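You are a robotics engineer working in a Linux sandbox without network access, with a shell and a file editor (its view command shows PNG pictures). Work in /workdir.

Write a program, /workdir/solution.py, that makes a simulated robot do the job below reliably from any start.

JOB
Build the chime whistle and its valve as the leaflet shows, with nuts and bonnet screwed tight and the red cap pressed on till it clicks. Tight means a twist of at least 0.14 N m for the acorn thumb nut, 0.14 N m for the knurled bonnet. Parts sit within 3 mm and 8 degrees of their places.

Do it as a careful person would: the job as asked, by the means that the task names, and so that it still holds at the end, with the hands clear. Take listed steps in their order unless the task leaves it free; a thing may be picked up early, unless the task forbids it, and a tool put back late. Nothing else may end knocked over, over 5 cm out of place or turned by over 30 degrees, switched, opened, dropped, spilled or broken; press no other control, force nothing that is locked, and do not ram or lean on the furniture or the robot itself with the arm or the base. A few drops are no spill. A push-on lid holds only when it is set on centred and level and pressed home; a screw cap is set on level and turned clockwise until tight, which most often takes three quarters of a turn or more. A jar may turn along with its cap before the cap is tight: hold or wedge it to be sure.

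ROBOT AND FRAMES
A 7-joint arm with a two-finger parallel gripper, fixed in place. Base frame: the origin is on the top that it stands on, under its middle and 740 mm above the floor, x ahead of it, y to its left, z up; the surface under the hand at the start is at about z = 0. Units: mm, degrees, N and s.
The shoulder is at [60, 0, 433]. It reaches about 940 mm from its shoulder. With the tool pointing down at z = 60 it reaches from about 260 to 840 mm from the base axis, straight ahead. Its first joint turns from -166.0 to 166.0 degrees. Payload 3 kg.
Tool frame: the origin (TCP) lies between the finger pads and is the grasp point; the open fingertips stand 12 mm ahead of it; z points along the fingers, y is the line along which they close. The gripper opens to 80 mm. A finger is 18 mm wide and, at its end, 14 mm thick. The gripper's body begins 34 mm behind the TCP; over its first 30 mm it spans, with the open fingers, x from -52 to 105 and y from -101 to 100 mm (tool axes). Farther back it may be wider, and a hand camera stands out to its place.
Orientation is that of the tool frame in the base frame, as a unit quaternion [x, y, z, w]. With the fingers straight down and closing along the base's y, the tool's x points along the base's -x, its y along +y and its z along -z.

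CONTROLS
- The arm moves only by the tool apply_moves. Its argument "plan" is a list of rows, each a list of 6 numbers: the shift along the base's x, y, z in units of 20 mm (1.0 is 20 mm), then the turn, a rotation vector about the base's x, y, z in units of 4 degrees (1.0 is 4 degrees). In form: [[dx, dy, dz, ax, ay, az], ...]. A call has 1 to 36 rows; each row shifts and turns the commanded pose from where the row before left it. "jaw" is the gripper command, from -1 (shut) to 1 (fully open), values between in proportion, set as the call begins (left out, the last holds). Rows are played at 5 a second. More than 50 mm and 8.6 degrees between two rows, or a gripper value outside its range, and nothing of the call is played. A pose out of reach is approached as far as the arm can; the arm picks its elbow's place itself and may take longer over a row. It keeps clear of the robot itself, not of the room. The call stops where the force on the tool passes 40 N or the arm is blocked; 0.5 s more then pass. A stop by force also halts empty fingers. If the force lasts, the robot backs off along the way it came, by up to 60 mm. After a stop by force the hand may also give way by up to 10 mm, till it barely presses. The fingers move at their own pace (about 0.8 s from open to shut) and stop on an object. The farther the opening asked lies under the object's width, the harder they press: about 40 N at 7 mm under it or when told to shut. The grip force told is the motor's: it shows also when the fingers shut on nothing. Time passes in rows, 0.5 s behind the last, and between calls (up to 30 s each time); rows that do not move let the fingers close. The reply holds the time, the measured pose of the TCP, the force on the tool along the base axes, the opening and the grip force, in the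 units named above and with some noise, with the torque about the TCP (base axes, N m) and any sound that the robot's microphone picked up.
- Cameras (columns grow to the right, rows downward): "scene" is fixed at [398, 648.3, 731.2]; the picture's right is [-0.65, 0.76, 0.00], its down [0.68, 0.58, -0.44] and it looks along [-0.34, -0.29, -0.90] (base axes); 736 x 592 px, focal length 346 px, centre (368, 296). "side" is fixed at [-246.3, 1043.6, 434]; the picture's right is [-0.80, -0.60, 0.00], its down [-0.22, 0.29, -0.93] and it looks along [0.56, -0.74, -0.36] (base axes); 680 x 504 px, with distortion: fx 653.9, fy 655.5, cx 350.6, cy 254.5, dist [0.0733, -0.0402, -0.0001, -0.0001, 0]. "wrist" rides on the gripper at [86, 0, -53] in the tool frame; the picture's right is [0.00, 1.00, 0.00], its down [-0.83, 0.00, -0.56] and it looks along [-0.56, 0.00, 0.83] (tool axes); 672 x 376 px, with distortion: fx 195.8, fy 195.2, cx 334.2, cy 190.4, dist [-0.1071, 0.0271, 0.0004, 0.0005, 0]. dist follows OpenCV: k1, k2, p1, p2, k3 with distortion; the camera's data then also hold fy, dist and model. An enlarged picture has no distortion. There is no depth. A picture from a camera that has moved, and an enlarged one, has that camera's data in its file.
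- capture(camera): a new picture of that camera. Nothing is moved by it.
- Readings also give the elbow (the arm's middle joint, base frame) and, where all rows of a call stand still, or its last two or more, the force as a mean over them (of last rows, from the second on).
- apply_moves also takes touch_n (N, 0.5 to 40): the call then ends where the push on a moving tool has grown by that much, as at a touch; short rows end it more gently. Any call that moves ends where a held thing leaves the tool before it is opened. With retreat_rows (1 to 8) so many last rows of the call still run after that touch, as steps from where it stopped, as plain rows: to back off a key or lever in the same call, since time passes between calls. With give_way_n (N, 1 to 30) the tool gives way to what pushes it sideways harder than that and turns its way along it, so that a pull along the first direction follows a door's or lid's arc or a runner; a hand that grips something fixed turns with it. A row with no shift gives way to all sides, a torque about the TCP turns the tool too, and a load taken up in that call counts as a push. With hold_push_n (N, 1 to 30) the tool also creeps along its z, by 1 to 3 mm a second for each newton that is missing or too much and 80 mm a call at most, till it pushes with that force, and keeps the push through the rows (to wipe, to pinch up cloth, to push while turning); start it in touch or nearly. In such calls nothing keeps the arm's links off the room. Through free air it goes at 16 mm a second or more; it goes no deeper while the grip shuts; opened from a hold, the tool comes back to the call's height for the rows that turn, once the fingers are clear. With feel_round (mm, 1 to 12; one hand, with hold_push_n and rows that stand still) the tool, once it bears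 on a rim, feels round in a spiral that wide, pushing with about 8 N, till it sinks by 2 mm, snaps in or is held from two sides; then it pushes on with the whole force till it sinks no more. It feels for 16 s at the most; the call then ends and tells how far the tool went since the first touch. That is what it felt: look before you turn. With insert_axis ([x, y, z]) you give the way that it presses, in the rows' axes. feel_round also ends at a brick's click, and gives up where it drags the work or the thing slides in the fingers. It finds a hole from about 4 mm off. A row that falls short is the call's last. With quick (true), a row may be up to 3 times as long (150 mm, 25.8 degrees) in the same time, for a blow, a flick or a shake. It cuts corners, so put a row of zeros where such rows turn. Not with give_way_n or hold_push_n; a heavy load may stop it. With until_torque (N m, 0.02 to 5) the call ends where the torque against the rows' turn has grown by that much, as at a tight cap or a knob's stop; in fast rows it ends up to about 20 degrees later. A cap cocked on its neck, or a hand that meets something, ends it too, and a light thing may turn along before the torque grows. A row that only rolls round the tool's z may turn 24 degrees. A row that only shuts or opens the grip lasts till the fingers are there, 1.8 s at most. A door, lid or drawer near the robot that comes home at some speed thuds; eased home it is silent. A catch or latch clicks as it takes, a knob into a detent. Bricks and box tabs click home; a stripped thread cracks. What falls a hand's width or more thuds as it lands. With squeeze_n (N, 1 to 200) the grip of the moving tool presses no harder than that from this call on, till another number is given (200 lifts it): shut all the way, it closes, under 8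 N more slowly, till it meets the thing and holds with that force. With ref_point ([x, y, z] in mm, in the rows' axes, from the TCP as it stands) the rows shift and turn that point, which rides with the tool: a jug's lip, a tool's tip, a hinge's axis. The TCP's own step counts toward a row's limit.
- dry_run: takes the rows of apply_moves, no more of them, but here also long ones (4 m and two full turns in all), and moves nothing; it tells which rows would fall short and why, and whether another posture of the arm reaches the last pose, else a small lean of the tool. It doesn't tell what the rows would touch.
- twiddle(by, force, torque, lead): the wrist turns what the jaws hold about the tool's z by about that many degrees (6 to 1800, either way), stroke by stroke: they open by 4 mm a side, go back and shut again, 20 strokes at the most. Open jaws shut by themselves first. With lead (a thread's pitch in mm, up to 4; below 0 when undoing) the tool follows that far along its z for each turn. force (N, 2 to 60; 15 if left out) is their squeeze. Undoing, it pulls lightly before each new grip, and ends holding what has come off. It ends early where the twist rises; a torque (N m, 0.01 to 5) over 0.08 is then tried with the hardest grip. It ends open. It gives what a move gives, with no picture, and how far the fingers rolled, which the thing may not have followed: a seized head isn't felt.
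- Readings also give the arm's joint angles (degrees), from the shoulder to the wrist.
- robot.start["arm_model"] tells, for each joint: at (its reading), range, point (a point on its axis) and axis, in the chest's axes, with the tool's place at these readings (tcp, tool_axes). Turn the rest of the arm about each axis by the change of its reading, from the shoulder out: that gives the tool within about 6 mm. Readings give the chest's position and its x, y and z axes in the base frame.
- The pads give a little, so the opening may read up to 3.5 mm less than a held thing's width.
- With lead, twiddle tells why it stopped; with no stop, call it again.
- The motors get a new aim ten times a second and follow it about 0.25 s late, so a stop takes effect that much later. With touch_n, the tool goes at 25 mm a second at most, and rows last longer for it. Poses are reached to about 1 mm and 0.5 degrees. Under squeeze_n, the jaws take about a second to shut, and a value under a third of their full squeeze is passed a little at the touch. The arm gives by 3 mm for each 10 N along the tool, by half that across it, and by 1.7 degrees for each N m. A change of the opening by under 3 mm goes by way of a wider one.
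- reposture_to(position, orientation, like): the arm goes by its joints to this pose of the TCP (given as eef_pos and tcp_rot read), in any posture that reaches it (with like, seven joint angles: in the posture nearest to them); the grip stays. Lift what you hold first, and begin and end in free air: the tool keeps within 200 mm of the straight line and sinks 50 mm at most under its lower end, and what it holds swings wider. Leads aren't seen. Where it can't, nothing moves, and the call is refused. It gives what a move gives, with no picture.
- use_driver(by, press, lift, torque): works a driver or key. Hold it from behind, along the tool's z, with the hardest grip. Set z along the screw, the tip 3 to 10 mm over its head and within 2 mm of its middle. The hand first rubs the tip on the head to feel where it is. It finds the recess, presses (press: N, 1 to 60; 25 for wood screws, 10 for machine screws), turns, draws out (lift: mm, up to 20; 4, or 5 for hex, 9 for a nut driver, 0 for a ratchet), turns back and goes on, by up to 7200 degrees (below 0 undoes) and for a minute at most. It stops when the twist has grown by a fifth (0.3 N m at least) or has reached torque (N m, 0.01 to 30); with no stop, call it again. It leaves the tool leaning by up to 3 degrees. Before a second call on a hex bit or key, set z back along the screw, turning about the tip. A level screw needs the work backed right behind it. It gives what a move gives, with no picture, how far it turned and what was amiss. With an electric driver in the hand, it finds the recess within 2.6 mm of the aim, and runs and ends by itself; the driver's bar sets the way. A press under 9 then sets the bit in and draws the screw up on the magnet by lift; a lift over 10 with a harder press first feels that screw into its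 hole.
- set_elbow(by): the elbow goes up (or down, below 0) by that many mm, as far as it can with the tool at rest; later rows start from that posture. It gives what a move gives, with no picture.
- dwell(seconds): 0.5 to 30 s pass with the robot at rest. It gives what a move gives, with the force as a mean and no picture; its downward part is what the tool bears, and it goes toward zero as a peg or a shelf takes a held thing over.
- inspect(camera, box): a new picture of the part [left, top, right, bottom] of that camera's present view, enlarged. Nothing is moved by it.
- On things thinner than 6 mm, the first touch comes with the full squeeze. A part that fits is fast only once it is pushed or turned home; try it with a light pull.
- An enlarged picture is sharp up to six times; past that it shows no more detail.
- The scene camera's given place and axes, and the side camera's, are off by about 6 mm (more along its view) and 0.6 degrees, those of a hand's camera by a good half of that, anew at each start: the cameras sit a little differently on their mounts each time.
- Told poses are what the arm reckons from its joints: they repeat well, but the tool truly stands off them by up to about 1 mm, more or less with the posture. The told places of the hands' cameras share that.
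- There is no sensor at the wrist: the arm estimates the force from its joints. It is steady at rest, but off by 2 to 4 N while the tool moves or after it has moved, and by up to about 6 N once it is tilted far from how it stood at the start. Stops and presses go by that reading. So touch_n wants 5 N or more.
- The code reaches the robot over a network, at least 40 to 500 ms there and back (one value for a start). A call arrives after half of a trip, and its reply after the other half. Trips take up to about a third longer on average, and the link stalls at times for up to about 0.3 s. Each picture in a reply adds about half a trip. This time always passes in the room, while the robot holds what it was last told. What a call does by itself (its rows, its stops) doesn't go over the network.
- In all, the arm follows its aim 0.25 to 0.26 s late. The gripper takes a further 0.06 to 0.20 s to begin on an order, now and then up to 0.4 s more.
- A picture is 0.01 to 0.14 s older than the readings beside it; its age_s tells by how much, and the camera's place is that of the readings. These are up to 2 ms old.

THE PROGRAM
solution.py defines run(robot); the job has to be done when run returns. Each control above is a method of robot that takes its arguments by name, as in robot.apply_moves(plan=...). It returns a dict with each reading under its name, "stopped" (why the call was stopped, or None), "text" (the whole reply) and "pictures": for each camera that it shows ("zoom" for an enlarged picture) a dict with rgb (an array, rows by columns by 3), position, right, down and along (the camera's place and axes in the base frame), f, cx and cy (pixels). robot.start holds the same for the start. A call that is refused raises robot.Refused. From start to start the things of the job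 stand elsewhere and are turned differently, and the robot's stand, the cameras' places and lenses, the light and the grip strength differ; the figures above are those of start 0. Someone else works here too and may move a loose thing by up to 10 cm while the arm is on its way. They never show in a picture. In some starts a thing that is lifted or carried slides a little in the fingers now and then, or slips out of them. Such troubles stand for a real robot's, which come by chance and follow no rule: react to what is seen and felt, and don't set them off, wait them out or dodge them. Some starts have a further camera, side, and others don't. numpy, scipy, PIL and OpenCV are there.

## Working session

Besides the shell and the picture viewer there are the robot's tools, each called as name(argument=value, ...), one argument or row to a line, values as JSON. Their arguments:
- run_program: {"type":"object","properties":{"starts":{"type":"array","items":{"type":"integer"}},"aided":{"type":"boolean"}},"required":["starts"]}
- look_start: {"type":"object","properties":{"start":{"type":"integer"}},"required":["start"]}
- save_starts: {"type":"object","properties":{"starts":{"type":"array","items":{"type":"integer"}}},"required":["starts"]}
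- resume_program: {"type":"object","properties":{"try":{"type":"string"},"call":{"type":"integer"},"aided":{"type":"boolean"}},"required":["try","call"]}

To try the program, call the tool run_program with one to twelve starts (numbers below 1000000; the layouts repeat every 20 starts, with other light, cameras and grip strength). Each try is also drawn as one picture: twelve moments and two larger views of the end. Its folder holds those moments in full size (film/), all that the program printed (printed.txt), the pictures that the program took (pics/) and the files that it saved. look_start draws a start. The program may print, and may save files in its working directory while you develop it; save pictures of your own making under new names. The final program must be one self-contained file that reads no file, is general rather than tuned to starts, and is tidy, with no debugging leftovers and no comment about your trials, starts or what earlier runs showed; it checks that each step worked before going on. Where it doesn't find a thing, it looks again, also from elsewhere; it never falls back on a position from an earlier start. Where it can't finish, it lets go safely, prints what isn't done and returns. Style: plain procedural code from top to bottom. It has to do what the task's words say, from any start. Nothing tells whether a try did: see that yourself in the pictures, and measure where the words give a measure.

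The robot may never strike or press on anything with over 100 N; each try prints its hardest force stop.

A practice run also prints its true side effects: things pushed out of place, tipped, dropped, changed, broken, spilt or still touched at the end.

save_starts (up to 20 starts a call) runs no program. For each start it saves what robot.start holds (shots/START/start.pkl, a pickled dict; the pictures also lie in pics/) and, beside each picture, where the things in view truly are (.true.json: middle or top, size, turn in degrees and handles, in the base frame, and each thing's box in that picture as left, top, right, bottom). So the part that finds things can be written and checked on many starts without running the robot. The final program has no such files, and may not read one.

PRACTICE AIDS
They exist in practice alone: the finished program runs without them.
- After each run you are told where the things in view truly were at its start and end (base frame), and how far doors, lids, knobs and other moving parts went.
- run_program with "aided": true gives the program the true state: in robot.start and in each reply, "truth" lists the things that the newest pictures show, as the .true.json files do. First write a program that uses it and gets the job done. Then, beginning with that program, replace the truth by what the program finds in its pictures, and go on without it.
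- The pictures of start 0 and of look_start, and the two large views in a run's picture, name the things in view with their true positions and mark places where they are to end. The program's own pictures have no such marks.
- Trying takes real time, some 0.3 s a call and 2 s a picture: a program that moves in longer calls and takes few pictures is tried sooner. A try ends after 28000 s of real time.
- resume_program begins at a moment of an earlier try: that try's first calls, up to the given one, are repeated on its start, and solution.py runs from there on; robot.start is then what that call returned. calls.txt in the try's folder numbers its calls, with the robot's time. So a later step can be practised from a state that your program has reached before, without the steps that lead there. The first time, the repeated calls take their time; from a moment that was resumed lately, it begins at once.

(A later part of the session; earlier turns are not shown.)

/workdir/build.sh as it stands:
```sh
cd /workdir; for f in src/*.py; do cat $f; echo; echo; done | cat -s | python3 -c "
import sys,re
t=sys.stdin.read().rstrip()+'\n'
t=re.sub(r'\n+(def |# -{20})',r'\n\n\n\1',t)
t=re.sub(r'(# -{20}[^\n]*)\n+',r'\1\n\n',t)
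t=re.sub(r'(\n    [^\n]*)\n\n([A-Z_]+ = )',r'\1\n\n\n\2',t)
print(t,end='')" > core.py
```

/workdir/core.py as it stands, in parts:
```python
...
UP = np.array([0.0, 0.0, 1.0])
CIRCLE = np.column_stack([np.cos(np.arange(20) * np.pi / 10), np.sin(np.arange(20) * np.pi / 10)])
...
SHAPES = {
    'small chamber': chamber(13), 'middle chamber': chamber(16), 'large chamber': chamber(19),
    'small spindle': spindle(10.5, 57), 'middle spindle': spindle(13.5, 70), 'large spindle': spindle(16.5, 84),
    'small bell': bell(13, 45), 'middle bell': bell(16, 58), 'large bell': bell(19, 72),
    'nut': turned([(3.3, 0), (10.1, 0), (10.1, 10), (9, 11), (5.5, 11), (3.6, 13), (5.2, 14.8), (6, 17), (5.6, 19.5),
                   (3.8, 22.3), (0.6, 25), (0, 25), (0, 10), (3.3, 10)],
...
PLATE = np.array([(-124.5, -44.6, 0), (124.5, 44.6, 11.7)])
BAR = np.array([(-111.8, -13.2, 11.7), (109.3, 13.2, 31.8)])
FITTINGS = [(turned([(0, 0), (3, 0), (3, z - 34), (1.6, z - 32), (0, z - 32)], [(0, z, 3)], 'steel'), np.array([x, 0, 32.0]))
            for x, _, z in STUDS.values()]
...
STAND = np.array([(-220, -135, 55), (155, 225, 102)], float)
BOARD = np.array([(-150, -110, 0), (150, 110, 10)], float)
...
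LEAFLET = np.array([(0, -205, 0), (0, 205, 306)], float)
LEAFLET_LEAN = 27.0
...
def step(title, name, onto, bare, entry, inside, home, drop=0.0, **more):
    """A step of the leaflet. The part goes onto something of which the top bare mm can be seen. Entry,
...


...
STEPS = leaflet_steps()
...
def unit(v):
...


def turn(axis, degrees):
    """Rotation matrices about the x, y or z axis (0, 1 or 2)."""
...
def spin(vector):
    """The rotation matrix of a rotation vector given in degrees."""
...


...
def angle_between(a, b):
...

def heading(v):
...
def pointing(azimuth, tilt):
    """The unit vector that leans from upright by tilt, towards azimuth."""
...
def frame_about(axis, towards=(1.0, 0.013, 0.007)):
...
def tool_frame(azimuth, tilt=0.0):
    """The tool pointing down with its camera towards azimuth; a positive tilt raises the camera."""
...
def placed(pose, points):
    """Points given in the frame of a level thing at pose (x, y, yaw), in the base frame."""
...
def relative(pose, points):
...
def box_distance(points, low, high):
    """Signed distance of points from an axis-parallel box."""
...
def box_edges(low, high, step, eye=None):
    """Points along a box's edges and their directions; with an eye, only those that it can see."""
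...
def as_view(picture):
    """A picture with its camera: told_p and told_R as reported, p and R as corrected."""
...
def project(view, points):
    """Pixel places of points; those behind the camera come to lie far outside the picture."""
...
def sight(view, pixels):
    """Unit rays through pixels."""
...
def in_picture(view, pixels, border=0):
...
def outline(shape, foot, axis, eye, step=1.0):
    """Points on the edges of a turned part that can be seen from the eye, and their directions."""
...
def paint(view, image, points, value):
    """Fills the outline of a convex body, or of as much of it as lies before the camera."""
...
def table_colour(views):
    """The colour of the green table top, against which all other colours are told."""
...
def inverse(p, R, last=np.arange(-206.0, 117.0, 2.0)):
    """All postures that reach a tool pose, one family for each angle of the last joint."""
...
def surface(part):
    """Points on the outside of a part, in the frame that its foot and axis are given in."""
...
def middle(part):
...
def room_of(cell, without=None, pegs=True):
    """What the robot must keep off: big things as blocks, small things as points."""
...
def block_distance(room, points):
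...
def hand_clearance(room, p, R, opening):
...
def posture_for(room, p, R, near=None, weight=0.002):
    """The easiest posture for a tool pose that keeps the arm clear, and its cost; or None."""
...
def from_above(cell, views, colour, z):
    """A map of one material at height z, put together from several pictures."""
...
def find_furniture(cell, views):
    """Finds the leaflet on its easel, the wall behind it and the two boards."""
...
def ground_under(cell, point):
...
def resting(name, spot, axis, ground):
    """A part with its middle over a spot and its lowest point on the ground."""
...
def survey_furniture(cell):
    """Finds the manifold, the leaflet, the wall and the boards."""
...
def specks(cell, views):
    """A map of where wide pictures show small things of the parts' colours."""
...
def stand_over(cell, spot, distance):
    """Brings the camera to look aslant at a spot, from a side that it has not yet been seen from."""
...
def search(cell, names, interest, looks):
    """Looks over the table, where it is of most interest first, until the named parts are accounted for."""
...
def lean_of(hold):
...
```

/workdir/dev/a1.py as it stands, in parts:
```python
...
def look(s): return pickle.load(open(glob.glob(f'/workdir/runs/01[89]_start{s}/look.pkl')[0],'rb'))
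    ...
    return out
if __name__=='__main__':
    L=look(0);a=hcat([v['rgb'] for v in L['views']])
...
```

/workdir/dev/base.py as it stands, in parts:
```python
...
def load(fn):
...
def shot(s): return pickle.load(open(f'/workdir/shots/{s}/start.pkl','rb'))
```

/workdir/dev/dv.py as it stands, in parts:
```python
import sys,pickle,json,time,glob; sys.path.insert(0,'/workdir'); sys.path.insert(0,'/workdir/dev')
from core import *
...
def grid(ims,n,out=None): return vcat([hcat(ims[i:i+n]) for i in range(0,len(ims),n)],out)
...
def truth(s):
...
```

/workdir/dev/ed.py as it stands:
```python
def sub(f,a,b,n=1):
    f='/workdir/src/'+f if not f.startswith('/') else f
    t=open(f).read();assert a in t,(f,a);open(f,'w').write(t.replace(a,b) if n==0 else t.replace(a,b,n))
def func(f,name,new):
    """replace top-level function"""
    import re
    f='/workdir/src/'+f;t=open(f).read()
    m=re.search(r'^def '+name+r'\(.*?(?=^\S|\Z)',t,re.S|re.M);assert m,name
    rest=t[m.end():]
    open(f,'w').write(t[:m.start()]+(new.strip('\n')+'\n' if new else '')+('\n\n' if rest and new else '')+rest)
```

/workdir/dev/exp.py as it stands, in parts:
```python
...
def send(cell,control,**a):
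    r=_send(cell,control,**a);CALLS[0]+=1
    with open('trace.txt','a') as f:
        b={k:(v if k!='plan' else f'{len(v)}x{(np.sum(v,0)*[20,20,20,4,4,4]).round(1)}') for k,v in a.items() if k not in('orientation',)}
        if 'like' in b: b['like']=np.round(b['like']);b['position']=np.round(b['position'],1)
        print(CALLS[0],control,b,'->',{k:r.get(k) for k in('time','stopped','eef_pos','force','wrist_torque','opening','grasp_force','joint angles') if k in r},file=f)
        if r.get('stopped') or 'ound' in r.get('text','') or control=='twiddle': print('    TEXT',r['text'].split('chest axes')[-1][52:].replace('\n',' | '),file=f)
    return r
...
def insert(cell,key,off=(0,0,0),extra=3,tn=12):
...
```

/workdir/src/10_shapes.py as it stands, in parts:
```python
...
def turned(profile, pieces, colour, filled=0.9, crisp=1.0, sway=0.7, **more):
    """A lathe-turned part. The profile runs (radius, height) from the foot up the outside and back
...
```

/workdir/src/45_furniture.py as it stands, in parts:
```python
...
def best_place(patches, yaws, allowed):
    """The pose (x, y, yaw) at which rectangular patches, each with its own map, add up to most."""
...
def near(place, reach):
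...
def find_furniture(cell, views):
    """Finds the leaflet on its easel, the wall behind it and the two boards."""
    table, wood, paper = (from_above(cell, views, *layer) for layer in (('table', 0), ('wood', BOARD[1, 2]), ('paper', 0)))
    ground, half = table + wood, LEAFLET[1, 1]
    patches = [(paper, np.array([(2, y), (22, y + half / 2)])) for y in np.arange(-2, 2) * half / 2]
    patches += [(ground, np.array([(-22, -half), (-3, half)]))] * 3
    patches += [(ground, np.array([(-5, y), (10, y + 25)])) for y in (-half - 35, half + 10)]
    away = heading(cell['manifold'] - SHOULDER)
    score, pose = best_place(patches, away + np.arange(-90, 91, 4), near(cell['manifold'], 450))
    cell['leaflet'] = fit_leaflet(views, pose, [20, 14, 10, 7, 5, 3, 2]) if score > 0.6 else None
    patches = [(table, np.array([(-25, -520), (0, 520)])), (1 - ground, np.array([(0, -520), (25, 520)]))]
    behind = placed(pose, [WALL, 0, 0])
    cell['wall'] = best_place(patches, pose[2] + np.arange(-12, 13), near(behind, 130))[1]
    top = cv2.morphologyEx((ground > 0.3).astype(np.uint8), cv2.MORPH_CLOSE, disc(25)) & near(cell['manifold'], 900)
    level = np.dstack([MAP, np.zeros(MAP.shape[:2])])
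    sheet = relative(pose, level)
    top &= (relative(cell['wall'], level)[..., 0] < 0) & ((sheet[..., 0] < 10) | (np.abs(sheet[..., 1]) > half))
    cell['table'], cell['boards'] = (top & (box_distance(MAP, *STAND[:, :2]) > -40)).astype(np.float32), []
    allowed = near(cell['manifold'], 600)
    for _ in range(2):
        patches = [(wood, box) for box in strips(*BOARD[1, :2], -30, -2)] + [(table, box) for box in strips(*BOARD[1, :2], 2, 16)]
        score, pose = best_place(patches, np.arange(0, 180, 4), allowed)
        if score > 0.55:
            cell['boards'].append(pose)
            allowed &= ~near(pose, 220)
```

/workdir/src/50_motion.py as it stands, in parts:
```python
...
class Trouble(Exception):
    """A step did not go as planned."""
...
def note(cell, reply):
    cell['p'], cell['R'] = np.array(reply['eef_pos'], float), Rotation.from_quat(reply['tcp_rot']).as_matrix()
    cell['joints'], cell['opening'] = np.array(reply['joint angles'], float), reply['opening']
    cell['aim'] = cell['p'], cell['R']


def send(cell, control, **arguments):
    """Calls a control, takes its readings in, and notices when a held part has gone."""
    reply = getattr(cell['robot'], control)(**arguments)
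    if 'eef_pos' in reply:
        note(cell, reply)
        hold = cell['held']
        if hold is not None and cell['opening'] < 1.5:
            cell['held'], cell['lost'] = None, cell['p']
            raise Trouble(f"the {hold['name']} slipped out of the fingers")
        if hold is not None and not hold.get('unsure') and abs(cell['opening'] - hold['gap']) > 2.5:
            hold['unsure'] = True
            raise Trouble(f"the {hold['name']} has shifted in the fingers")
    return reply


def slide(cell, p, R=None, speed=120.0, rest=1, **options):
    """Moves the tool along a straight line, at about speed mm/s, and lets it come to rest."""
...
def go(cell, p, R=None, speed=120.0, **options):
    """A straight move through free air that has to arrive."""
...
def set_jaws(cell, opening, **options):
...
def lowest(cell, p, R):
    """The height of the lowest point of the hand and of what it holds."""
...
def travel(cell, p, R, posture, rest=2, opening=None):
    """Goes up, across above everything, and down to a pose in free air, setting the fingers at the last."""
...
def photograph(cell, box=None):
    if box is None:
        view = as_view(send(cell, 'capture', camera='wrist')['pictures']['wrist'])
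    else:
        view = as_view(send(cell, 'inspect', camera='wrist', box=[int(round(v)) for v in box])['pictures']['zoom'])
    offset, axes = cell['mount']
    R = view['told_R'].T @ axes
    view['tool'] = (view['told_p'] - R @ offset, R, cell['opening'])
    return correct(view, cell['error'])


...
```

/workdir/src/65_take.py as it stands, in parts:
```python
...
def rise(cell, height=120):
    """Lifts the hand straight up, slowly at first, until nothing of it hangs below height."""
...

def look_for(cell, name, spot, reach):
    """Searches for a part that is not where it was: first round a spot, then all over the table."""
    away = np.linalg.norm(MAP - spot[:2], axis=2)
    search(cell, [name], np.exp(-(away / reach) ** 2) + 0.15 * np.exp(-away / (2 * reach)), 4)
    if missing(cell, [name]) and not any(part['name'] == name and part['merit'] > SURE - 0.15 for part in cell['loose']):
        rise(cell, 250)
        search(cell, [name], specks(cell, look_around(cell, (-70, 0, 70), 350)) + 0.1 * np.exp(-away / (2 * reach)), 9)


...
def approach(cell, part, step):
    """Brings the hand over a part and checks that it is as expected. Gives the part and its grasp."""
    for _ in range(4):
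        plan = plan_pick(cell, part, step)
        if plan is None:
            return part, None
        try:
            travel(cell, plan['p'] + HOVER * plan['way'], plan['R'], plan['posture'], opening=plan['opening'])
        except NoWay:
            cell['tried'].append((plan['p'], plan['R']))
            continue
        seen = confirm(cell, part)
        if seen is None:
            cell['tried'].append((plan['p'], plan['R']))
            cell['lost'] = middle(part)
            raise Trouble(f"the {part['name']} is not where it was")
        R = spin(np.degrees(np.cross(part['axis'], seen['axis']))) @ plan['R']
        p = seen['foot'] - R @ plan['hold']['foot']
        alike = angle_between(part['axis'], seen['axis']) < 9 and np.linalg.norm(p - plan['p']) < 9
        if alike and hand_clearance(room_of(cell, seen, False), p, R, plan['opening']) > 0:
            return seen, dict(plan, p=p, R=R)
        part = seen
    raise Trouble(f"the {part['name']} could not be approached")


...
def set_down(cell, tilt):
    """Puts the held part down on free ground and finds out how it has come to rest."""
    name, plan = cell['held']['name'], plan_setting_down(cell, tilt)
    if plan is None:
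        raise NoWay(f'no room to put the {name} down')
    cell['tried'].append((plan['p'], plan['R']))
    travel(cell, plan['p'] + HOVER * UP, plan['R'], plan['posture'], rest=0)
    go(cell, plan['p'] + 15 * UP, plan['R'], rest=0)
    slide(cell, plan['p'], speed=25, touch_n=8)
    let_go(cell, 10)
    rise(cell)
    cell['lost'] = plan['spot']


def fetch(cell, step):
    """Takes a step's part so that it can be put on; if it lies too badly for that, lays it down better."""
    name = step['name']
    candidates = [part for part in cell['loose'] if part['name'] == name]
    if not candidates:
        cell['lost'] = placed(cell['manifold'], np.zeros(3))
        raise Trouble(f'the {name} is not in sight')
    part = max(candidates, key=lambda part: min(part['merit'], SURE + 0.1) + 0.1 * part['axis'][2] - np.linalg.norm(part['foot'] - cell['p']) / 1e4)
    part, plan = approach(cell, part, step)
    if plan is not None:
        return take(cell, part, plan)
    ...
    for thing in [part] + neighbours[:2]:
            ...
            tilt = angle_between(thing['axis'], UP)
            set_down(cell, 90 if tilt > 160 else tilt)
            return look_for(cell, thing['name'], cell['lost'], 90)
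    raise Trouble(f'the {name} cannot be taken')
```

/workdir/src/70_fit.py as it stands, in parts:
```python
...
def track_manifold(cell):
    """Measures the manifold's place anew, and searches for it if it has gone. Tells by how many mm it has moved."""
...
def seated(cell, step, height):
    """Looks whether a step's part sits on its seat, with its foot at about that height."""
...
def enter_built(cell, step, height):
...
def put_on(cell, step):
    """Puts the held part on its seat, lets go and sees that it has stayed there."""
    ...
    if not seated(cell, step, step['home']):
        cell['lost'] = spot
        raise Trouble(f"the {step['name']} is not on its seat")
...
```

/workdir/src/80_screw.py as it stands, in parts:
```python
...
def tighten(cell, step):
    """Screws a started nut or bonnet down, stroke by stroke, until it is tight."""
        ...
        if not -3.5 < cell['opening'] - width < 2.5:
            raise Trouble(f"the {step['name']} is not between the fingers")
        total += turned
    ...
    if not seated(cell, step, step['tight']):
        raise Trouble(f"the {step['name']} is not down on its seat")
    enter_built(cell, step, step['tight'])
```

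```bash
cd /workdir && python3 - <<'E'
import sys;sys.path.insert(0,'/workdir/dev')
from ed import *
sub('50_motion.py',"cell['held'], cell['lost'] = None, cell['p']","cell['held'], cell['lost'] = None, (hold['name'], cell['p'])")
sub('50_motion.py',"        hold = cell['held']\n","        cell['clicked'] |= 'click' in reply['text'].lower()\n        hold = cell['held']\n")
sub('65_take.py',"cell['lost'] = middle(part)","cell['lost'] = part['name'], middle(part)",0)
sub('65_take.py',"cell['lost'] = plan['spot']","cell['lost'] = name, plan['spot']")
sub('65_take.py',"cell['lost'] = placed(cell['manifold'], np.zeros(3))","cell['lost'] = name, placed(cell['manifold'], np.zeros(3))")
sub('65_take.py',"""            set_down(cell, 90 if tilt > 160 else tilt)
            return look_for(cell, thing['name'], cell['lost'], 90)
""","""            return set_down(cell, 90 if tilt > 160 else tilt)
""")
sub('65_take.py',"def look_for(cell, name, spot, reach):","def look_for(cell, name, spot):")
sub('65_take.py',"np.exp(-(away / reach) ** 2) + 0.15 * np.exp(-away / (2 * reach)), 4)","np.exp(-(away / 120) ** 2) + 0.15 * np.exp(-away / 250), 4)")
sub('65_take.py',"np.exp(-away / (2 * reach))","np.exp(-away / 250)")
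sub('70_fit.py',"cell['lost'] = spot","cell['lost'] = step['name'], spot")
sub('80_screw.py',"""            raise Trouble(f"the {step['name']} is not between""","""            cell['lost'] = cell['built'].pop()['name'], centre
            raise Trouble(f"the {step['name']} is not between""")
sub('80_screw.py',"""        raise Trouble(f"the {step['name']} is not down""","""        cell['lost'] = cell['built'].pop()['name'], centre
        raise Trouble(f"the {step['name']} is not down""")
E
cat >> src/80_screw.py <<'E'


def press_home(cell, step):
    """Presses the cap down with the shut fingertips until it clicks."""
    room, ways = room_of(cell), []
    top = placed(cell['manifold'], step['over']) * [1, 1, 0] + (step['home'] + SHAPES['cap']['height'] + 12) * UP
    for azimuth in range(0, 360, 20):
        found = posture_for(room, top + 30 * UP, tool_frame(azimuth), cell['joints'], 0.01)
        if found and hand_clearance(room_of(dict(cell, built=cell['built'][:-1])), top - 8 * UP, tool_frame(azimuth), 6) > 0:
            ways.append((found[1], azimuth, found[0]))
    if not ways:
        raise Trouble('there is no room to press the cap')
    _, azimuth, posture = min(ways)
    travel(cell, top + 30 * UP, tool_frame(azimuth), posture, opening=0)
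    if track_manifold(cell) > 3:
        raise Trouble('the manifold has moved')
    for force in (25, 36):
        go(cell, top + 10 * UP, rest=2)
        slide(cell, top - 28 * UP, speed=12, touch_n=force)
        if cell['clicked']:
            break
    rise(cell, 170)
    if not seated(cell, step, step['home']):
        cell['lost'] = cell['built'].pop()['name'], top
        raise Trouble('the cap is not on its stem')
    if not cell['clicked']:
        raise Trouble('the cap has not clicked')
E
cat > src/90_run.py <<'E'
# ---------------------------------------------------------------- the job

def recover(cell, step):
    """Gets the hand clear after a setback, and finds a part that has gone astray."""
    if cell['held'] is None and 1.5 < cell['opening'] < 45 and cell['gripping']:
        set_jaws(cell, cell['opening'] + 7, squeeze_n=200)
    if lowest(cell, cell['p'], cell['R']) < 160:
        rise(cell, 170)
    hold = cell['held']
    if hold is not None and (hold.get('unsure') or hold['name'] != step['name']):
        hold['unsure'] = True
        set_down(cell, 0 if abs(lean_of(hold)) < 35 else SHAPES[hold['name']]['rest'])
    if cell['lost'] is not None:
        (name, spot), cell['lost'] = cell['lost'], None
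        set_jaws(cell, 80)
        at_seat = name == step['name'] and np.linalg.norm((spot - placed(cell['manifold'], step['over']))[:2]) < 25
        if at_seat and stand_over(cell, placed(cell['manifold'], step['over']), 260):
            track_manifold(cell)
            if any(seated(cell, step, step[height]) for height in ('home', 'tight') if height in step):
                return enter_built(cell, step, step['home'])
        look_for(cell, name, spot)


def carry_out(cell, step):
    """Does one step of the leaflet, trying again after a setback."""
    cell['tried'], cell['clicked'] = [], False
    for attempt in range(14):
        try:
            if attempt:
                recover(cell, step)
            if not any(part['step'] == step['title'] for part in cell['built']):
                if cell['held'] is None:
                    fetch(cell, step)
                if cell['held'] is None:
                    continue
                put_on(cell, step)
            if 'tight' in step:
                tighten(cell, step)
            if step['name'] == 'cap':
                press_home(cell, step)
            return
        except Trouble as trouble:
            print(f"{step['title']}: {trouble}")
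    raise Trouble(f"the {step['title']} could not be fitted")


def stand_clear(cell):
    """Puts down whatever is still held and leaves the hand open, well above the work."""
    for _ in range(3):
        try:
            if cell['held'] is None and cell['gripping']:
                set_jaws(cell, cell['opening'] + 7, squeeze_n=200)
            rise(cell, 200)
            if cell['held'] is not None:
                cell['held']['unsure'] = True
                set_down(cell, 0 if abs(lean_of(cell['held'])) < 35 else SHAPES[cell['held']['name']]['rest'])
            return set_jaws(cell, 80)
        except Trouble as trouble:
            print(f'While standing clear: {trouble}')


def new_cell(robot):
    """All that the program knows about the robot and its surroundings."""
    cell = dict(robot=robot, error=np.zeros(6), manifold=None, wall=None, leaflet=None, boards=[],
                loose=[], built=[], held=None, lost=None, looks=[], tried=[], clicked=False)
    note(cell, robot.start)
    view = cell['lens'] = as_view(robot.start['pictures']['wrist'])
    cell['mount'] = (view['told_p'] - cell['p']) @ cell['R'], view['told_R'] @ cell['R']
    return cell


def run(robot):
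    cell, steps = new_cell(robot), list(STEPS)
    try:
        views = survey_furniture(cell)
        search(cell, list(SHAPES), specks(cell, views), 10)
        while steps:
            carry_out(cell, steps[0])
            print(f"{steps.pop(0)['title']}: done")
    except Trouble as trouble:
        print(f"Stopping: {trouble}. Not done: {', '.join(step['title'] for step in steps)}.")
    stand_clear(cell)
E
python3 - <<'E'
import sys;sys.path.insert(0,'/workdir/dev')
from ed import *
sub('50_motion.py',"    cell['aim'] = cell['p'], cell['R']\n","    cell['aim'], cell['gripping'] = (cell['p'], cell['R']), reply['grasp_force'] > 5\n")
E
cat > dev/mock.py <<'E'
"""crude kinematic stand-in for the simulator: python3 dev/mock.py layout [seed] [trouble]"""
import sys,os;sys.path.insert(0,'/workdir/dev')
from dv import *
COL=dict(brass=(190,150,50),copper=(190,120,70),steel=(150,150,160),red=(170,45,50))
class Mock:
    class Refused(Exception): pass
    def __init__(s,lay,seed=0,trouble=0,lying=0):
        s.rng=rng=np.random.default_rng(seed);s.trouble=trouble;s.t=0;s.pics=0;s.calls=0
        st=shot(lay);T=truth(lay);m=[t for t in T if t['name']=='manifold'][0]
        s.w=w=dict(manifold=np.array([*m['centre'][:2],m['yaw']],float),loose=[],built=[],held=None,boards=[],wall=None,leaflet=None)
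        w.update(pickle.load(open('/workdir/dev/furn.pkl','rb'))[lay])
        for t in T:
            n='cap' if t['name']=='red cap' else t['name']
            if n in SHAPES: w['loose'].append(s.rest(n,t['centre'].astype(float),t['tilt']>5 or rng.random()<lying))
        for n in SHAPES:
            while sum(p['name']==n for p in w['loose'])<(3 if n=='nut' else 1): w['loose'].append(s.rest(n,s.free(),False,inv=(n=='cap' and lay==11)))
        s.q=np.array(st['joint angles']);s.p=np.array(st['eef_pos']);s.R=Rotation.from_quat(st['tcp_rot']).as_matrix();s.o=80.;s.force=0
        v=as_view(st['pictures']['wrist']);s.lens=v;s.mount=((v['told_p']-s.p)@s.R,v['told_R']@s.R);s.start=st;s.turned={};s.on=None;s.sound=''
    def free(s,c=None,r=250):
        room=room_of(s.w)
        while True:
            x=np.append((placed(s.w['manifold'],[0,0,0]) if c is None else c)[:2]+s.rng.uniform(-r,r,2),30);r+=.5
            if 300<np.hypot(*x[:2])<800 and block_distance(room,x[None]+20*UP)[0]>38 and cdist(x[None,:2],room[1][:,:2]).min()>45 and all(abs(box_distance(relative(b,x)[:2],*BOARD[:,:2]))>35 for b in s.w['boards']): return x
    def rest(s,n,c,lying,inv=False):
        return resting(n,c,-UP if inv else pointing(s.rng.uniform(0,360),SHAPES[n]['rest']) if lying else UP,ground_under(s.w,c))
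    def world(s):
        w=s.w;P=list(w['loose'])+[dict(p,foot=placed(w['manifold'],p['foot'])) for p in w['built']]
        if w['held']: P.append(dict(w['held'],foot=s.p+s.R@w['held']['foot'],axis=s.R@w['held']['axis']))
        return P
    def render(s,v,size):
        w=s.w;im=np.zeros((*size,3),'u1');im[:]=(110,140,110);v['rgb']=im
        def box(pose,b,c,R=np.eye(3)):
            paint(v,im,placed(pose,box_edges(*b,20)[0]@R.T),[int(x*.75) for x in c]);t=b.copy();t[0,2]=t[1,2]
            if R[2,2]==1: paint(v,im,placed(pose,box_edges(*t,20)[0]),c)
        paint(v,im,placed(w['wall'],box_edges(np.array([0,-1500,0.]),np.array([0,1500,1500.]),60)[0]),(120,120,125))
        for b in w['boards']: box(b,BOARD,(205,175,140))
        box(w['leaflet'],LEAFLET,(255,255,255),turn(1,LEAFLET_LEAN));box([0,0,0],STAND,(50,50,55))
        box(w['manifold'],PLATE,(70,68,80));box(w['manifold'],BAR,COL['brass'])
        th=[(sh,placed(w['manifold'],f),UP) for sh,f in FITTINGS]+[(SHAPES[p['name']],p['foot'],p['axis']) for p in s.world()]
        def key(t):
            top=t[1]+t[2]*t[0]['height'];return -round(np.linalg.norm((t[1]-v['p'])[:2])/4)*1000+(t[1][2] if 'kind' in t[0] else 0)
        for sh,f,a in sorted(th,key=key):
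            if not in_picture(v,project(v,f+a*sh['height']/2),-900): continue
            c=COL[sh['colour']]
            for k,ring in enumerate(sh['rings']): paint(v,im,f+ring@frame_about(a).T,c)
            hi=f+a*sh['height'];r=sh['profile'][sh['profile'][:,1]==sh['height'],0]
            if np.dot(v['p']-hi,a)>0:
                for rr,g in ((r.max(),1.25),(r.min(),.6)): paint(v,im,hi+np.column_stack([rr*CIRCLE,np.zeros(20)])@frame_about(a).T,[min(255,int(x*g)) for x in c])
            for u in project(v,outline(sh,f,a,v['p'],.3)[0]): cv2.circle(im,(int(u[0]),int(u[1])),0,[int(x*.6) for x in c],-1)
            if sh.get('kind') in('chamber','spindle','bell') and abs(relative(w['manifold'],f)[1])<.1:
                for sh2,f2 in FITTINGS[:3]:
                    if abs(relative(w['manifold'],f)[0]-f2[0])<1: paint(v,im,placed(w['manifold'],np.maximum(f2+sh2['rings'][0],[-999,-999,hi[2]])),COL['steel'])
        return im
    def picture(s,box):
        s.pics+=1;L=s.lens;v=dict(p=s.p+s.R@s.mount[0],R=s.mount[1]@s.R.T,f=L['f'],c=L['c'],dist=L['dist']);size=L['rgb'].shape[:2]
        if box is not None:
            c=sight(v,np.array([(box[0]+box[2])/2,(box[1]+box[3])/2]));x=unit(np.cross(v['R'][1],c));R=np.array([x,np.cross(c,x),c])
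            rays=sight(v,np.array([box[:2],box[2:],[box[0],box[3]],[box[2],box[1]]],float))@R.T;e=np.abs(rays[:,:2]/rays[:,2:]).max(0)
            f=min(336/e[0],280/e[1]);size=(int(2*e[1]*f),int(2*e[0]*f));v.update(R=R,f=np.array([f,f]),c=np.array(size[::-1])/2-.5,dist=None)
        im=s.render(v,size)
        if os.environ.get('PICS'): cv2.imwrite(f'/tmp/m{s.pics:03d}.jpg',im[...,::-1])
        return dict(rgb=im,position=v['p'],right=v['R'][0],down=v['R'][1],along=v['R'][2],f=v['f'][0],fy=v['f'][1],cx=v['c'][0]+.5,cy=v['c'][1]+.5,dist=v['dist'])
    def capture(s,camera): return dict(pictures=dict(wrist=s.picture(None)))
    def inspect(s,camera,box): return dict(pictures=dict(zoom=s.picture(box)))
    def reply(s,stop=None):
        s.calls+=1;t,s.sound=s.sound,''
        return {'stopped':stop,'text':t,'time':s.t,'eef_pos':s.p.round(1).tolist(),'tcp_rot':Rotation.from_matrix(s.R).as_quat().tolist(),'opening':s.o,'grasp_force':s.force,'joint angles':s.q.tolist(),'force':[0,0,0],'wrist_torque':[0,0,0]}
    def mishap(s):
        w=s.w
        if w['held'] and s.rng.random()<s.trouble*.05:
            h=w['held'];w['held']=None;s.o=0;k=SHAPES[h['name']]['kind']
            w['loose'].append(s.rest(h['name'],s.free(s.p,80),s.rng.random()<.8,inv=k in('cap','chamber') and s.rng.random()<.4));print('   [drop]',h['name'],w['loose'][-1]['foot'],w['loose'][-1]['axis'])
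        elif w['held'] and s.rng.random()<s.trouble*.05: w['held']['foot']=w['held']['foot']-2.5*w['held']['axis'];print('   [slide]')
    def reposture_to(s,position,orientation,like):
        s.t+=.9+np.abs(np.array(like)-s.q).max()/45;s.q=np.array(like);s.p=np.array(position);s.R=Rotation.from_quat(orientation).as_matrix();s.mishap()
        w=s.w
        if not w['held'] and w['loose'] and s.p[2]<200 and s.rng.random()<s.trouble*.05:
            k=np.argmin([np.linalg.norm(p['foot']-s.p) for p in w['loose']]);p=w['loose'].pop(k);x=s.free(p['foot'],70);w['loose'].append(resting(p['name'],x,p['axis'],ground_under(w,x)));print('   [moved]',p['name'])
        if w['held'] and s.rng.random()<s.trouble*.01: w['manifold']=w['manifold']+[-30*np.cos(np.radians(w['leaflet'][2])),-30*np.sin(np.radians(w['leaflet'][2])),8];print('   [manifold moved]')
        return s.reply()
    def seat(s,h):
        foot=relative(s.w['manifold'],s.p+s.R@h['foot'])
        for st in STEPS:
            if st['name']==h['name'] and np.linalg.norm((foot-st['over'])[:2])<4 and foot[2]<st['entry']+.1: return st,foot
        return None,foot
    def jaw(s,o):
        w=s.w;s.t+=.25+abs(o-s.o)/100
        if w['held'] and o>s.o:
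            h,w['held']=w['held'],None;st,foot=s.seat(h);a=s.R@h['axis']
            if st:
                print('   [seat]',st['title'],(foot-st['over'])[:2],round(foot[2]-st['home'],1),round(angle_between(a,UP),1),'lean',round(lean_of(h)),'turned',s.turned.get(st['title']))
                w['built'].append(dict(name=h['name'],step=st['title'],axis=UP,foot=st['over']*[1,1,0]+UP*st['home']))
            else:
                c=s.p+s.R@middle(h);t=angle_between(a,UP);w['loose'].append(resting(h['name'],c,UP if t<20 else -UP if t>125 else pointing(heading(a),SHAPES[h['name']]['rest']),ground_under(w,c)));print('   [down]',h['name'],c,round(t))
        if o<s.o and not w['held']:
            for p in s.world():
                P=(surface(p)-s.p)@s.R;P=P[(abs(P[:,0])<9)&(P[:,2]>-14)&(P[:,2]<12)]
                if len(P) and abs(P[:,1]).max()<s.o/2+.3:
                    wd=min((g[1] for g in SHAPES[p['name']]['grips']),key=lambda g:abs(g-np.ptp(P[:,1])))
                    if o>wd: continue
                    s.o=wd-.5;s.force=25
                    if 'step' in p: s.on=[b for b in w['built'] if b['step']==p['step']][0]
                    else:
                        w['loose']=[x for x in w['loose'] if x is not p];w['held']=dict(name=p['name'],foot=(p['foot']-s.p)@s.R,axis=p['axis']@s.R);w['held']['foot'][1]-=(P[:,1].max()+P[:,1].min())/2
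                    return
        if not w['held']: s.o=o;s.force=25*(o==0);s.on=None
    def apply_moves(s,plan,jaw=None,touch_n=None,until_torque=None,squeeze_n=None,quick=False):
        plan=np.array(plan);assert 1<=len(plan)<=36,len(plan);w=s.w;s.t+=.75
        if jaw is not None: assert -1<=jaw<=1;s.jaw((jaw+1)*40)
        if s.p[2]>130: s.mishap()
        for r in plan:
            d,a=r[:3]*20,r[3:]*4;roll=np.linalg.norm(d)<1.5 and np.linalg.norm(np.cross(a,s.R[:,2]))<.5
            assert np.linalg.norm(d)<=50*(1+2*quick) and np.linalg.norm(a)<=(24.01 if roll else 8.6*(1+2*quick)),r
            n=int(np.linalg.norm(d)/.5)+1 if touch_n else 1;s.t+=max(.2,np.linalg.norm(d)/25 if touch_n else 0)
            for _ in range(n):
                s.p=s.p+d/n;s.R=spin(a/n)@s.R
                if w['held']:
                    st,foot=s.seat(w['held'])
                    if st and a[2]: s.turned[st['title']]=s.turned.get(st['title'],0)-a[2]/n
                    if st and touch_n and d[2]<0 and (np.linalg.norm((foot-st['over'])[:2])>1.2 and foot[2]>st['entry']-1 or foot[2]<st['home']-.5): return s.reply('touch')
                elif touch_n and s.o==0 and s.p[2]<125: s.sound='A click.';return s.reply('touch')
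            Q=inverse(s.p,s.R)
            if not len(Q) or np.abs(Q-s.q).max(1).min()>40: print('   [REACH]',s.p,s.q);s.p=s.p-d;s.R=spin(-a)@s.R;return s.reply('out of reach')
            s.q=Q[np.argmin(np.linalg.norm((Q-s.q)*[1,1,2,1,1,1,.6],axis=1))]
            c=hand_clearance(room_of(dict(w,built=[b for b in w['built'] if b is not s.on and b['name']!='cap']),pegs=False),s.p,s.R,s.o+1.5) if s.p[2]<190 else 9
            if c<-1.2: print('   [HIT]',round(c,1),s.p,s.o)
            if s.on:
                k=s.on['step'];s.turned[k]=s.turned.get(k,0)-a[2];st=[x for x in STEPS if x['title']==k][0];need=(st['home']-st['tight'])*360
                s.on['foot'][2]=max(st['tight'],st['home']-s.turned[k]/360)
                if s.turned[k]>need and until_torque and a[2]<0: return s.reply('torque')
        return s.reply()
if __name__=='__main__':
    a=[float(x) for x in sys.argv[1:]]+[0,0,0];m=Mock(int(a[0]),int(a[1]),a[2],a[3]);t=time.time()
    def pr(*x): print(f'{m.t:5.0f}s cpu{time.process_time():4.0f} p{m.pics}',*x,flush=True)
    core.print=pr;core.run(m)
    print('END',a[:4],len(m.w['built']),'sim',round(m.t),'cpu',round(time.process_time()),'pics',m.pics,'calls',m.calls,{k[-9:]:round(v) for k,v in m.turned.items() if v>90})
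E
sh build.sh; cat > dev/furn.py <<'E'
from dv import *
out={}
for s in range(20):
    try:
        if s<12: d=pickle.load(open(f'/workdir/runs/018_start{s}/look.pkl','rb'))
        else: d=pickle.load(open(f'/workdir/runs/019_start{s}/all.pkl','rb'))
    except Exception as e: continue
    V=(d['views'] if isinstance(d,dict) else d[1] if isinstance(d,tuple) else d)[:3]
    m=[t for t in truth(s) if t['name']=='manifold'][0];cell=dict(manifold=np.array([*m['centre'][:2],m['yaw']],float),green=table_colour(V))
    find_furniture(cell,V);out[s]={k:cell[k] for k in('wall','leaflet','boards')};print(s,out[s],relative(cell['leaflet'],m['centre']),m['yaw']-cell['leaflet'][2],[relative(cell['leaflet'],b*[1,1,0])[:2] for b in cell['boards']])
pickle.dump(out,open('/workdir/dev/furn.pkl','wb'))
E
python3 dev/furn.py | sed 's/array//g'
```

```text
0 {'wall': ([675.  , 175.  ,   1.67]), 'leaflet': ([454.14, 304.8 ,  -0.96]), 'boards': [([320., 590., 168.]), ([325.,  10.,  12.])]} [-100.06   -5.47   70.  ] -82.04303589628832 [([-138.88,  282.92]), ([-124.2 , -296.92])]
1 {'wall': ([ 610.  , -355.  ,  -45.02]), 'leaflet': ([ 501.02, -146.88,  -45.51]), 'boards': [([ 145., -280.,  136.]), ([570., 115., 124.])]} [-120.45  -45.71   70.  ] -88.49436458283955 [([-154.56, -347.25]), ([-138.46,  232.75])]
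2 {'wall': ([ 610.  , -360.  ,  -44.21]), 'leaflet': ([ 535.47, -119.66,  -44.29]), 'boards': [([ 210., -245.,  124.]), ([645., 190., 124.])]} [-206.17   33.1    70.  ] 2.2894514215289448 [([-145.46, -316.99]), ([-137.83,  298.15])]
3 {'wall': ([675.  , 185.  ,   0.63]), 'leaflet': ([455.57, 296.52,   0.13]), 'boards': [([305.,  15.,  12.]), ([315., 590., 168.])]} [-146.42   67.82   70.  ] 0.8690674156264736 [([-151.22, -281.17]), ([-139.9 ,  293.81])]
4 {'wall': ([ 605.  , -370.  ,  -45.47]), 'leaflet': ([ 534.38, -124.22,  -44.74]), 'boards': [([ 230., -225.,  148.]), ([645., 190., 124.])]} [-159.7   -36.87   70.  ] 16.74341388658943 [([-145.25, -285.84]), ([-142.63,  301.05])]
5 {'wall': ([ 335.  , -565.  ,   11.24]), 'leaflet': ([ 202.22, -671.18,    0.81]), 'boards': [([ 110., -325.,  104.]), ([ 690., -325.,   76.])]} [207.9  360.27  70.  ] -180.81108605788677 [([-87.31, 347.45]), ([492.63, 339.24])]
6 {'wall': ([675.  ,  80.  ,   0.35]), 'leaflet': ([454.48, 195.45,   0.04]), 'boards': [([320., -90.,  12.]), ([315., 490., 168.])]} [-84.47   8.61  70.  ] -82.04261674455975 [([-134.69, -285.35]), ([-139.26,  294.65])]
7 {'wall': ([ 195.  , -680.  ,  -89.97]), 'leaflet': ([ 315.43, -462.35,  -90.32]), 'boards': [([ 610., -290.,   80.]), ([  10., -320.,   96.])]} [-132.26  -16.16   70.  ] 270.3186379695159 [([-173.98,  293.61]), ([-140.65, -306.21])]
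8 {'wall': ([685.  , 215.  ,   0.79]), 'leaflet': ([463.58, 351.19,   2.01]), 'boards': [([325., 110.,  12.]), ([320., 690., 168.])]} [-180.37    9.15   70.  ] 14.985261268969214 [([-146.98, -236.17]), ([-131.58,  343.65])]
9 {'wall': ([ 620.  , -345.  ,  -44.06]), 'leaflet': ([ 548.21, -109.47,  -45.29]), 'boards': [([ 235., -225.,  148.]), ([645., 190., 124.])]} [-148.95   -4.82   70.  ] 103.2902978560596 [([-138.25, -303.87]), ([-144.74,  279.47])]
10 {'wall': ([ 615.  , -365.  ,  -45.16]), 'leaflet': ([ 532.16, -120.29,  -44.74]), 'boards': [([ 230., -210.,  144.]), ([645., 190., 124.])]} [-230.04   20.22   70.  ] 183.74300040682863 [([-151.47, -276.42]), ([-138.28,  299.82])]
11 {'wall': ([ 535.  , -425.  ,  -44.13]), 'leaflet': ([ 463.05, -182.91,  -43.84]), 'boards': [([ 165., -295.,  148.]), ([570., 125., 124.])]} [-150.51    5.06   70.  ] -90.15785407600922 [([-137.33, -287.3 ]), ([-136.14,  296.16])]
13 {'wall': ([ 675.  , -300.  ,   -0.09]), 'leaflet': ([ 453.56, -393.08,   -0.19]), 'boards': [([ 315., -110.,  168.]), ([ 295., -710.,    8.])]} [-190.53   -7.56   70.  ] -18.807538498633722 [([-139.51,  282.62]), ([-157.49, -317.45])]
16 {'wall': ([ 605.  , -360.  ,  -44.65]), 'leaflet': ([ 527.03, -119.82,  -43.83]), 'boards': [([ 230., -215.,  148.]), ([645., 190., 124.])]} [-181.57   38.91   70.  ] -15.166616394163746 [([-148.35, -274.37]), ([-129.47,  305.19])]
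18 {'wall': ([ 670.  , -285.  ,  -44.87]), 'leaflet': ([597.93, -45.82, -44.82]), 'boards': [([ 300., -145.,  148.]), ([710., 260., 124.])]} [-124.95    9.51   70.  ] -90.1808664458691 [([-141.42, -280.35]), ([-136.07,  295.93])]
```

```bash
cd /workdir && cat > dev/c8.py <<'E'
from dv import *
d=pickle.load(open(f'/workdir/runs/018_start5/look.pkl','rb'));V=(d['views'] if isinstance(d,dict) else d[1] if isinstance(d,tuple) else d)[:3]
cell=dict(green=table_colour(V))
table, wood, paper = (from_above(cell, V, *layer) for layer in (('table', 0), ('wood', BOARD[1, 2]), ('paper', 0)))
m=(np.dstack([wood,table,paper])*255).clip(0,255).astype('u1')[::-1]
grid([v['rgb'] for v in V]+[m],2,'pics/c2.png')
E
python3 dev/c8.py
```

```text
(no output)
```

View /workdir/pics/c2.png

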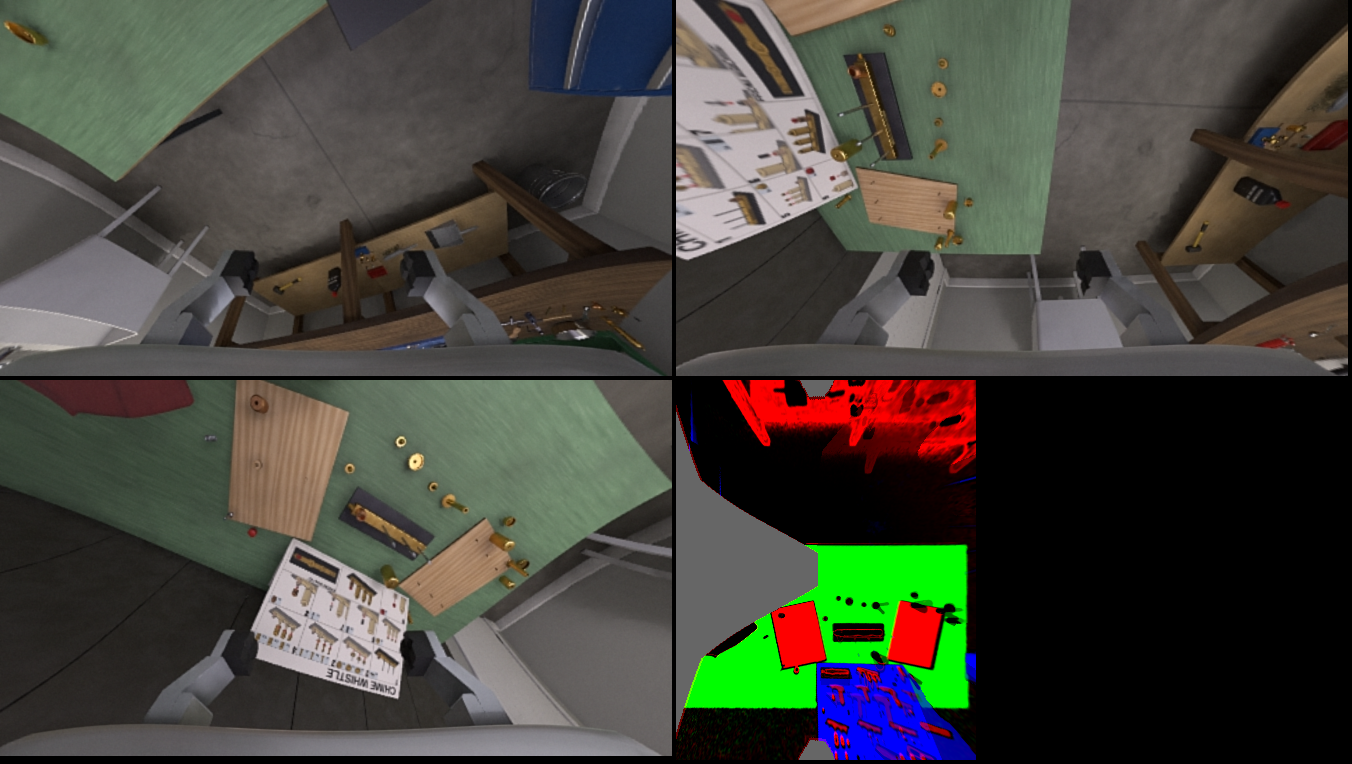

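```bash
cd /workdir && python3 - <<'E'
import sys;sys.path.insert(0,'/workdir/dev')
from ed import *
sub('45_furniture.py',"""    score, pose = best_place(patches, away + np.arange(-90, 91, 4), near(cell['manifold'], 450))
""","""    facing = [best_place(patches, [yaw], near(placed([*cell['manifold'][:2], yaw], [230, 0, 0]), 210)) for yaw in away + np.arange(-90, 91, 3)]
    score, pose = max(facing, key=lambda found: found[0])
""")
E
sh build.sh; sed -i 's/print(s,out\[s\],/print(s,out[s]["leaflet"],relative(out[s]["leaflet"],out[s]["wall"]*[1,1,0])[0].round(),/' dev/furn.py;  python3 dev/furn.py | sed 's/array//g' | cut -c1-120; (timeout 560 python3 dev/mock.py 1 > /tmp/m1.txt 2>&1 & timeout 560 python3 dev/mock.py 11 > /tmp/m11.txt 2>&1; wait; tail -n 50 /tmp/m1.txt /tmp/m11.txt)
```

```text
0 [454.18 304.78  -0.89] 223.0 [-100.11   -5.34   70.  ] -82.10793761459956 [([-138.61,  283.1 ]), ([-124.58, -296.75])]
1 [ 457.05 -190.1   -44.74] 225.0 [-120.23   17.54   70.  ] -89.25632683892823 [([-158.35, -283.52]), ([-134.54,  296.21
2 [ 535.38 -119.74  -44.25] 221.0 [-206.14   33.35   70.  ] 2.252774907196823 [([-145.65, -316.78]), ([-137.63,  298.35]
3 [455.57 296.52   0.13] 219.0 [-146.42   67.82   70.  ] 0.8690674156264736 [([-151.22, -281.17]), ([-139.9 ,  293.81])]
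4 [ 534.38 -124.22  -44.74] 223.0 [-159.7   -36.87   70.  ] 16.74341388658943 [([-145.25, -285.84]), ([-142.63,  301.05]
5 [ 405.02 -470.59  -91.37] 222.0 [-162.55   -3.9    70.  ] -88.63121098414634 [([-138.5 , -298.41]), ([-152.36,  281.42
6 [454.49 195.33   0.03] 220.0 [-84.48   8.71  70.  ] -82.02894083773425 [([-134.63, -285.26]), ([-139.34,  294.74])]
7 [ 315.24 -462.36  -90.28] 218.0 [-132.28  -15.88   70.  ] 270.2752526052239 [([-173.77,  293.92]), ([-140.89, -305.92]
8 [463.73 342.61   2.2 ] 216.0 [-180.16   18.34   70.  ] 14.79502567969633 [([-147.58, -227.1 ]), ([-130.26,  352.67])]
9 [ 548.21 -109.47  -45.29] 218.0 [-148.95   -4.82   70.  ] 103.2902978560596 [([-138.25, -303.87]), ([-144.74,  279.47]
10 [ 532.16 -120.29  -44.74] 231.0 [-230.04   20.22   70.  ] 183.74300040682863 [([-151.47, -276.42]), ([-138.28,  299.8
11 [ 463.05 -182.91  -43.84] 220.0 [-150.51    5.06   70.  ] -90.15785407600922 [([-137.33, -287.3 ]), ([-136.14,  296.1
13 [ 453.56 -393.1    -0.18] 221.0 [-190.54   -7.51   70.  ] -18.816712576931057 [([-139.46,  282.65]), ([-157.55, -317.
16 [ 536.99 -117.57  -42.91] 215.0 [-186.69   33.41   70.  ] -16.090420289939573 [([-158.51, -280.37]), ([-130.3 ,  298.
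18 [597.9  -45.85 -44.82] 220.0 [-124.95    9.54   70.  ] -90.17653045743819 [([-141.4 , -280.32]), ([-136.09,  295.95])
==> /tmp/m1.txt <==
   [seat] small chamber [0.21 0.28] 34.0 0.0 lean 0 turned None
   69s cpu  25 p35 small chamber: done
   [seat] middle chamber [ 0.34 -0.21] 46.0 0.0 lean 0 turned None
   97s cpu  32 p41 middle chamber: done
   [seat] large chamber [ 0.24 -0.22] 60.0 0.0 lean 0 turned None
  123s cpu  40 p47 large chamber: done
  130s cpu  41 p48 small spindle: the small spindle is not where it was
  144s cpu  45 p51 small spindle: the small spindle is not where it was
  157s cpu  50 p54 small spindle: the small spindle is not where it was
  175s cpu  57 p58 small spindle: the small spindle is not where it was
  185s cpu  63 p61 small spindle: the small spindle is not where it was
  202s cpu  69 p64 small spindle: the small spindle is not where it was
  217s cpu  76 p68 small spindle: the small spindle is not where it was
  237s cpu  82 p71 small spindle: the small spindle is not where it was
  248s cpu  88 p74 small spindle: the small spindle is not where it was
  261s cpu  95 p77 small spindle: the small spindle is not where it was
  277s cpu 101 p80 small spindle: the small spindle is not where it was
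  304s cpu 111 p87 small spindle: the small spindle is not where it was
  362s cpu 126 p105 small spindle: the small spindle is not where it was
  378s cpu 134 p109 small spindle: the small spindle is not where it was
  378s cpu 134 p109 Stopping: the small spindle could not be fitted. Not done: small spindle, middle spindle, large spindle, small bell, middle bell, large bell, nut on the small bell, nut on the middle bell, nut on the large bell, spring, plunger, bonnet, red cap.
END [1.0, 0, 0, 0] 3 sim 383 cpu 134 pics 109 calls 183 {}

==> /tmp/m11.txt <==
   [seat] small chamber [-0.19  0.07] 34.0 0.0 lean 0 turned None
   86s cpu  27 p36 small chamber: done
   [seat] middle chamber [-0.17  0.08] 50.0 0.0 lean 0 turned None
  111s cpu  32 p42 middle chamber: done
   [seat] large chamber [-0.25  0.51] 2.6 5.4 lean 43 turned None
  148s cpu  39 p48 large chamber: done
   [REACH] [422.21  -8.81 197.5 ] [ -7.28  -3.44   6.15 163.08   1.06  20.35   2.  ]
  162s cpu  40 p51 small spindle: a move fell short (out of reach)
   [REACH] [422.19  -8.97 197.5 ] [ -7.51  -3.45   6.37 163.08   1.1   20.35   2.  ]
  165s cpu  41 p52 small spindle: a move fell short (out of reach)
   [REACH] [422.15  -8.9  197.5 ] [ -7.45  -3.45   6.31 163.09   1.09  20.35   2.  ]
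  167s cpu  41 p53 small spindle: a move fell short (out of reach)
   [REACH] [422.12  -8.92 197.5 ] [ -7.42  -3.46   6.28 163.1    1.09  20.34   2.  ]
  169s cpu  42 p54 small spindle: a move fell short (out of reach)
   [REACH] [422.17  -8.95 197.5 ] [ -7.41  -3.45   6.26 163.09   1.08  20.35   2.  ]
  172s cpu  42 p55 small spindle: a move fell short (out of reach)
   [REACH] [422.15  -8.9  197.5 ] [ -7.5   -3.45   6.37 163.09   1.1   20.35   2.  ]
  174s cpu  42 p56 small spindle: a move fell short (out of reach)
   [REACH] [422.12  -8.92 197.5 ] [ -7.44  -3.46   6.3  163.1    1.09  20.34   2.  ]
  176s cpu  43 p57 small spindle: a move fell short (out of reach)
   [REACH] [422.17  -8.96 197.5 ] [ -7.44  -3.45   6.29 163.09   1.09  20.35   2.  ]
  179s cpu  43 p58 small spindle: a move fell short (out of reach)
   [REACH] [422.16  -8.9  197.5 ] [ -7.52  -3.45   6.39 163.09   1.1   20.35   2.  ]
  181s cpu  44 p59 small spindle: a move fell short (out of reach)
   [REACH] [422.13  -8.93 197.5 ] [ -7.42  -3.46   6.28 163.09   1.09  20.34   2.  ]
  183s cpu  44 p60 small spindle: a move fell short (out of reach)
   [REACH] [422.18  -8.96 197.5 ] [ -7.39  -3.45   6.24 163.09   1.08  20.35   2.  ]
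  185s cpu  45 p61 small spindle: a move fell short (out of reach)
   [REACH] [422.14  -8.9  197.5 ] [ -7.5   -3.46   6.36 163.09   1.1   20.34   2.  ]
  188s cpu  45 p62 small spindle: a move fell short (out of reach)
   [REACH] [422.21  -8.93 197.5 ] [ -7.47  -3.45   6.33 163.08   1.09  20.35   2.  ]
  190s cpu  46 p63 small spindle: a move fell short (out of reach)
   [REACH] [422.16  -8.94 197.5 ] [ -7.43  -3.45   6.28 163.09   1.09  20.35   2.  ]
  192s cpu  46 p64 small spindle: a move fell short (out of reach)
  192s cpu  46 p64 Stopping: the small spindle could not be fitted. Not done: small spindle, middle spindle, large spindle, small bell, middle bell, large bell, nut on the small bell, nut on the middle bell, nut on the large bell, spring, plunger, bonnet, red cap.
   [down] small spindle [274.92 299.9   28.5 ] 0
END [11.0, 0, 0, 0] 3 sim 207 cpu 46 pics 64 calls 124 {}
```

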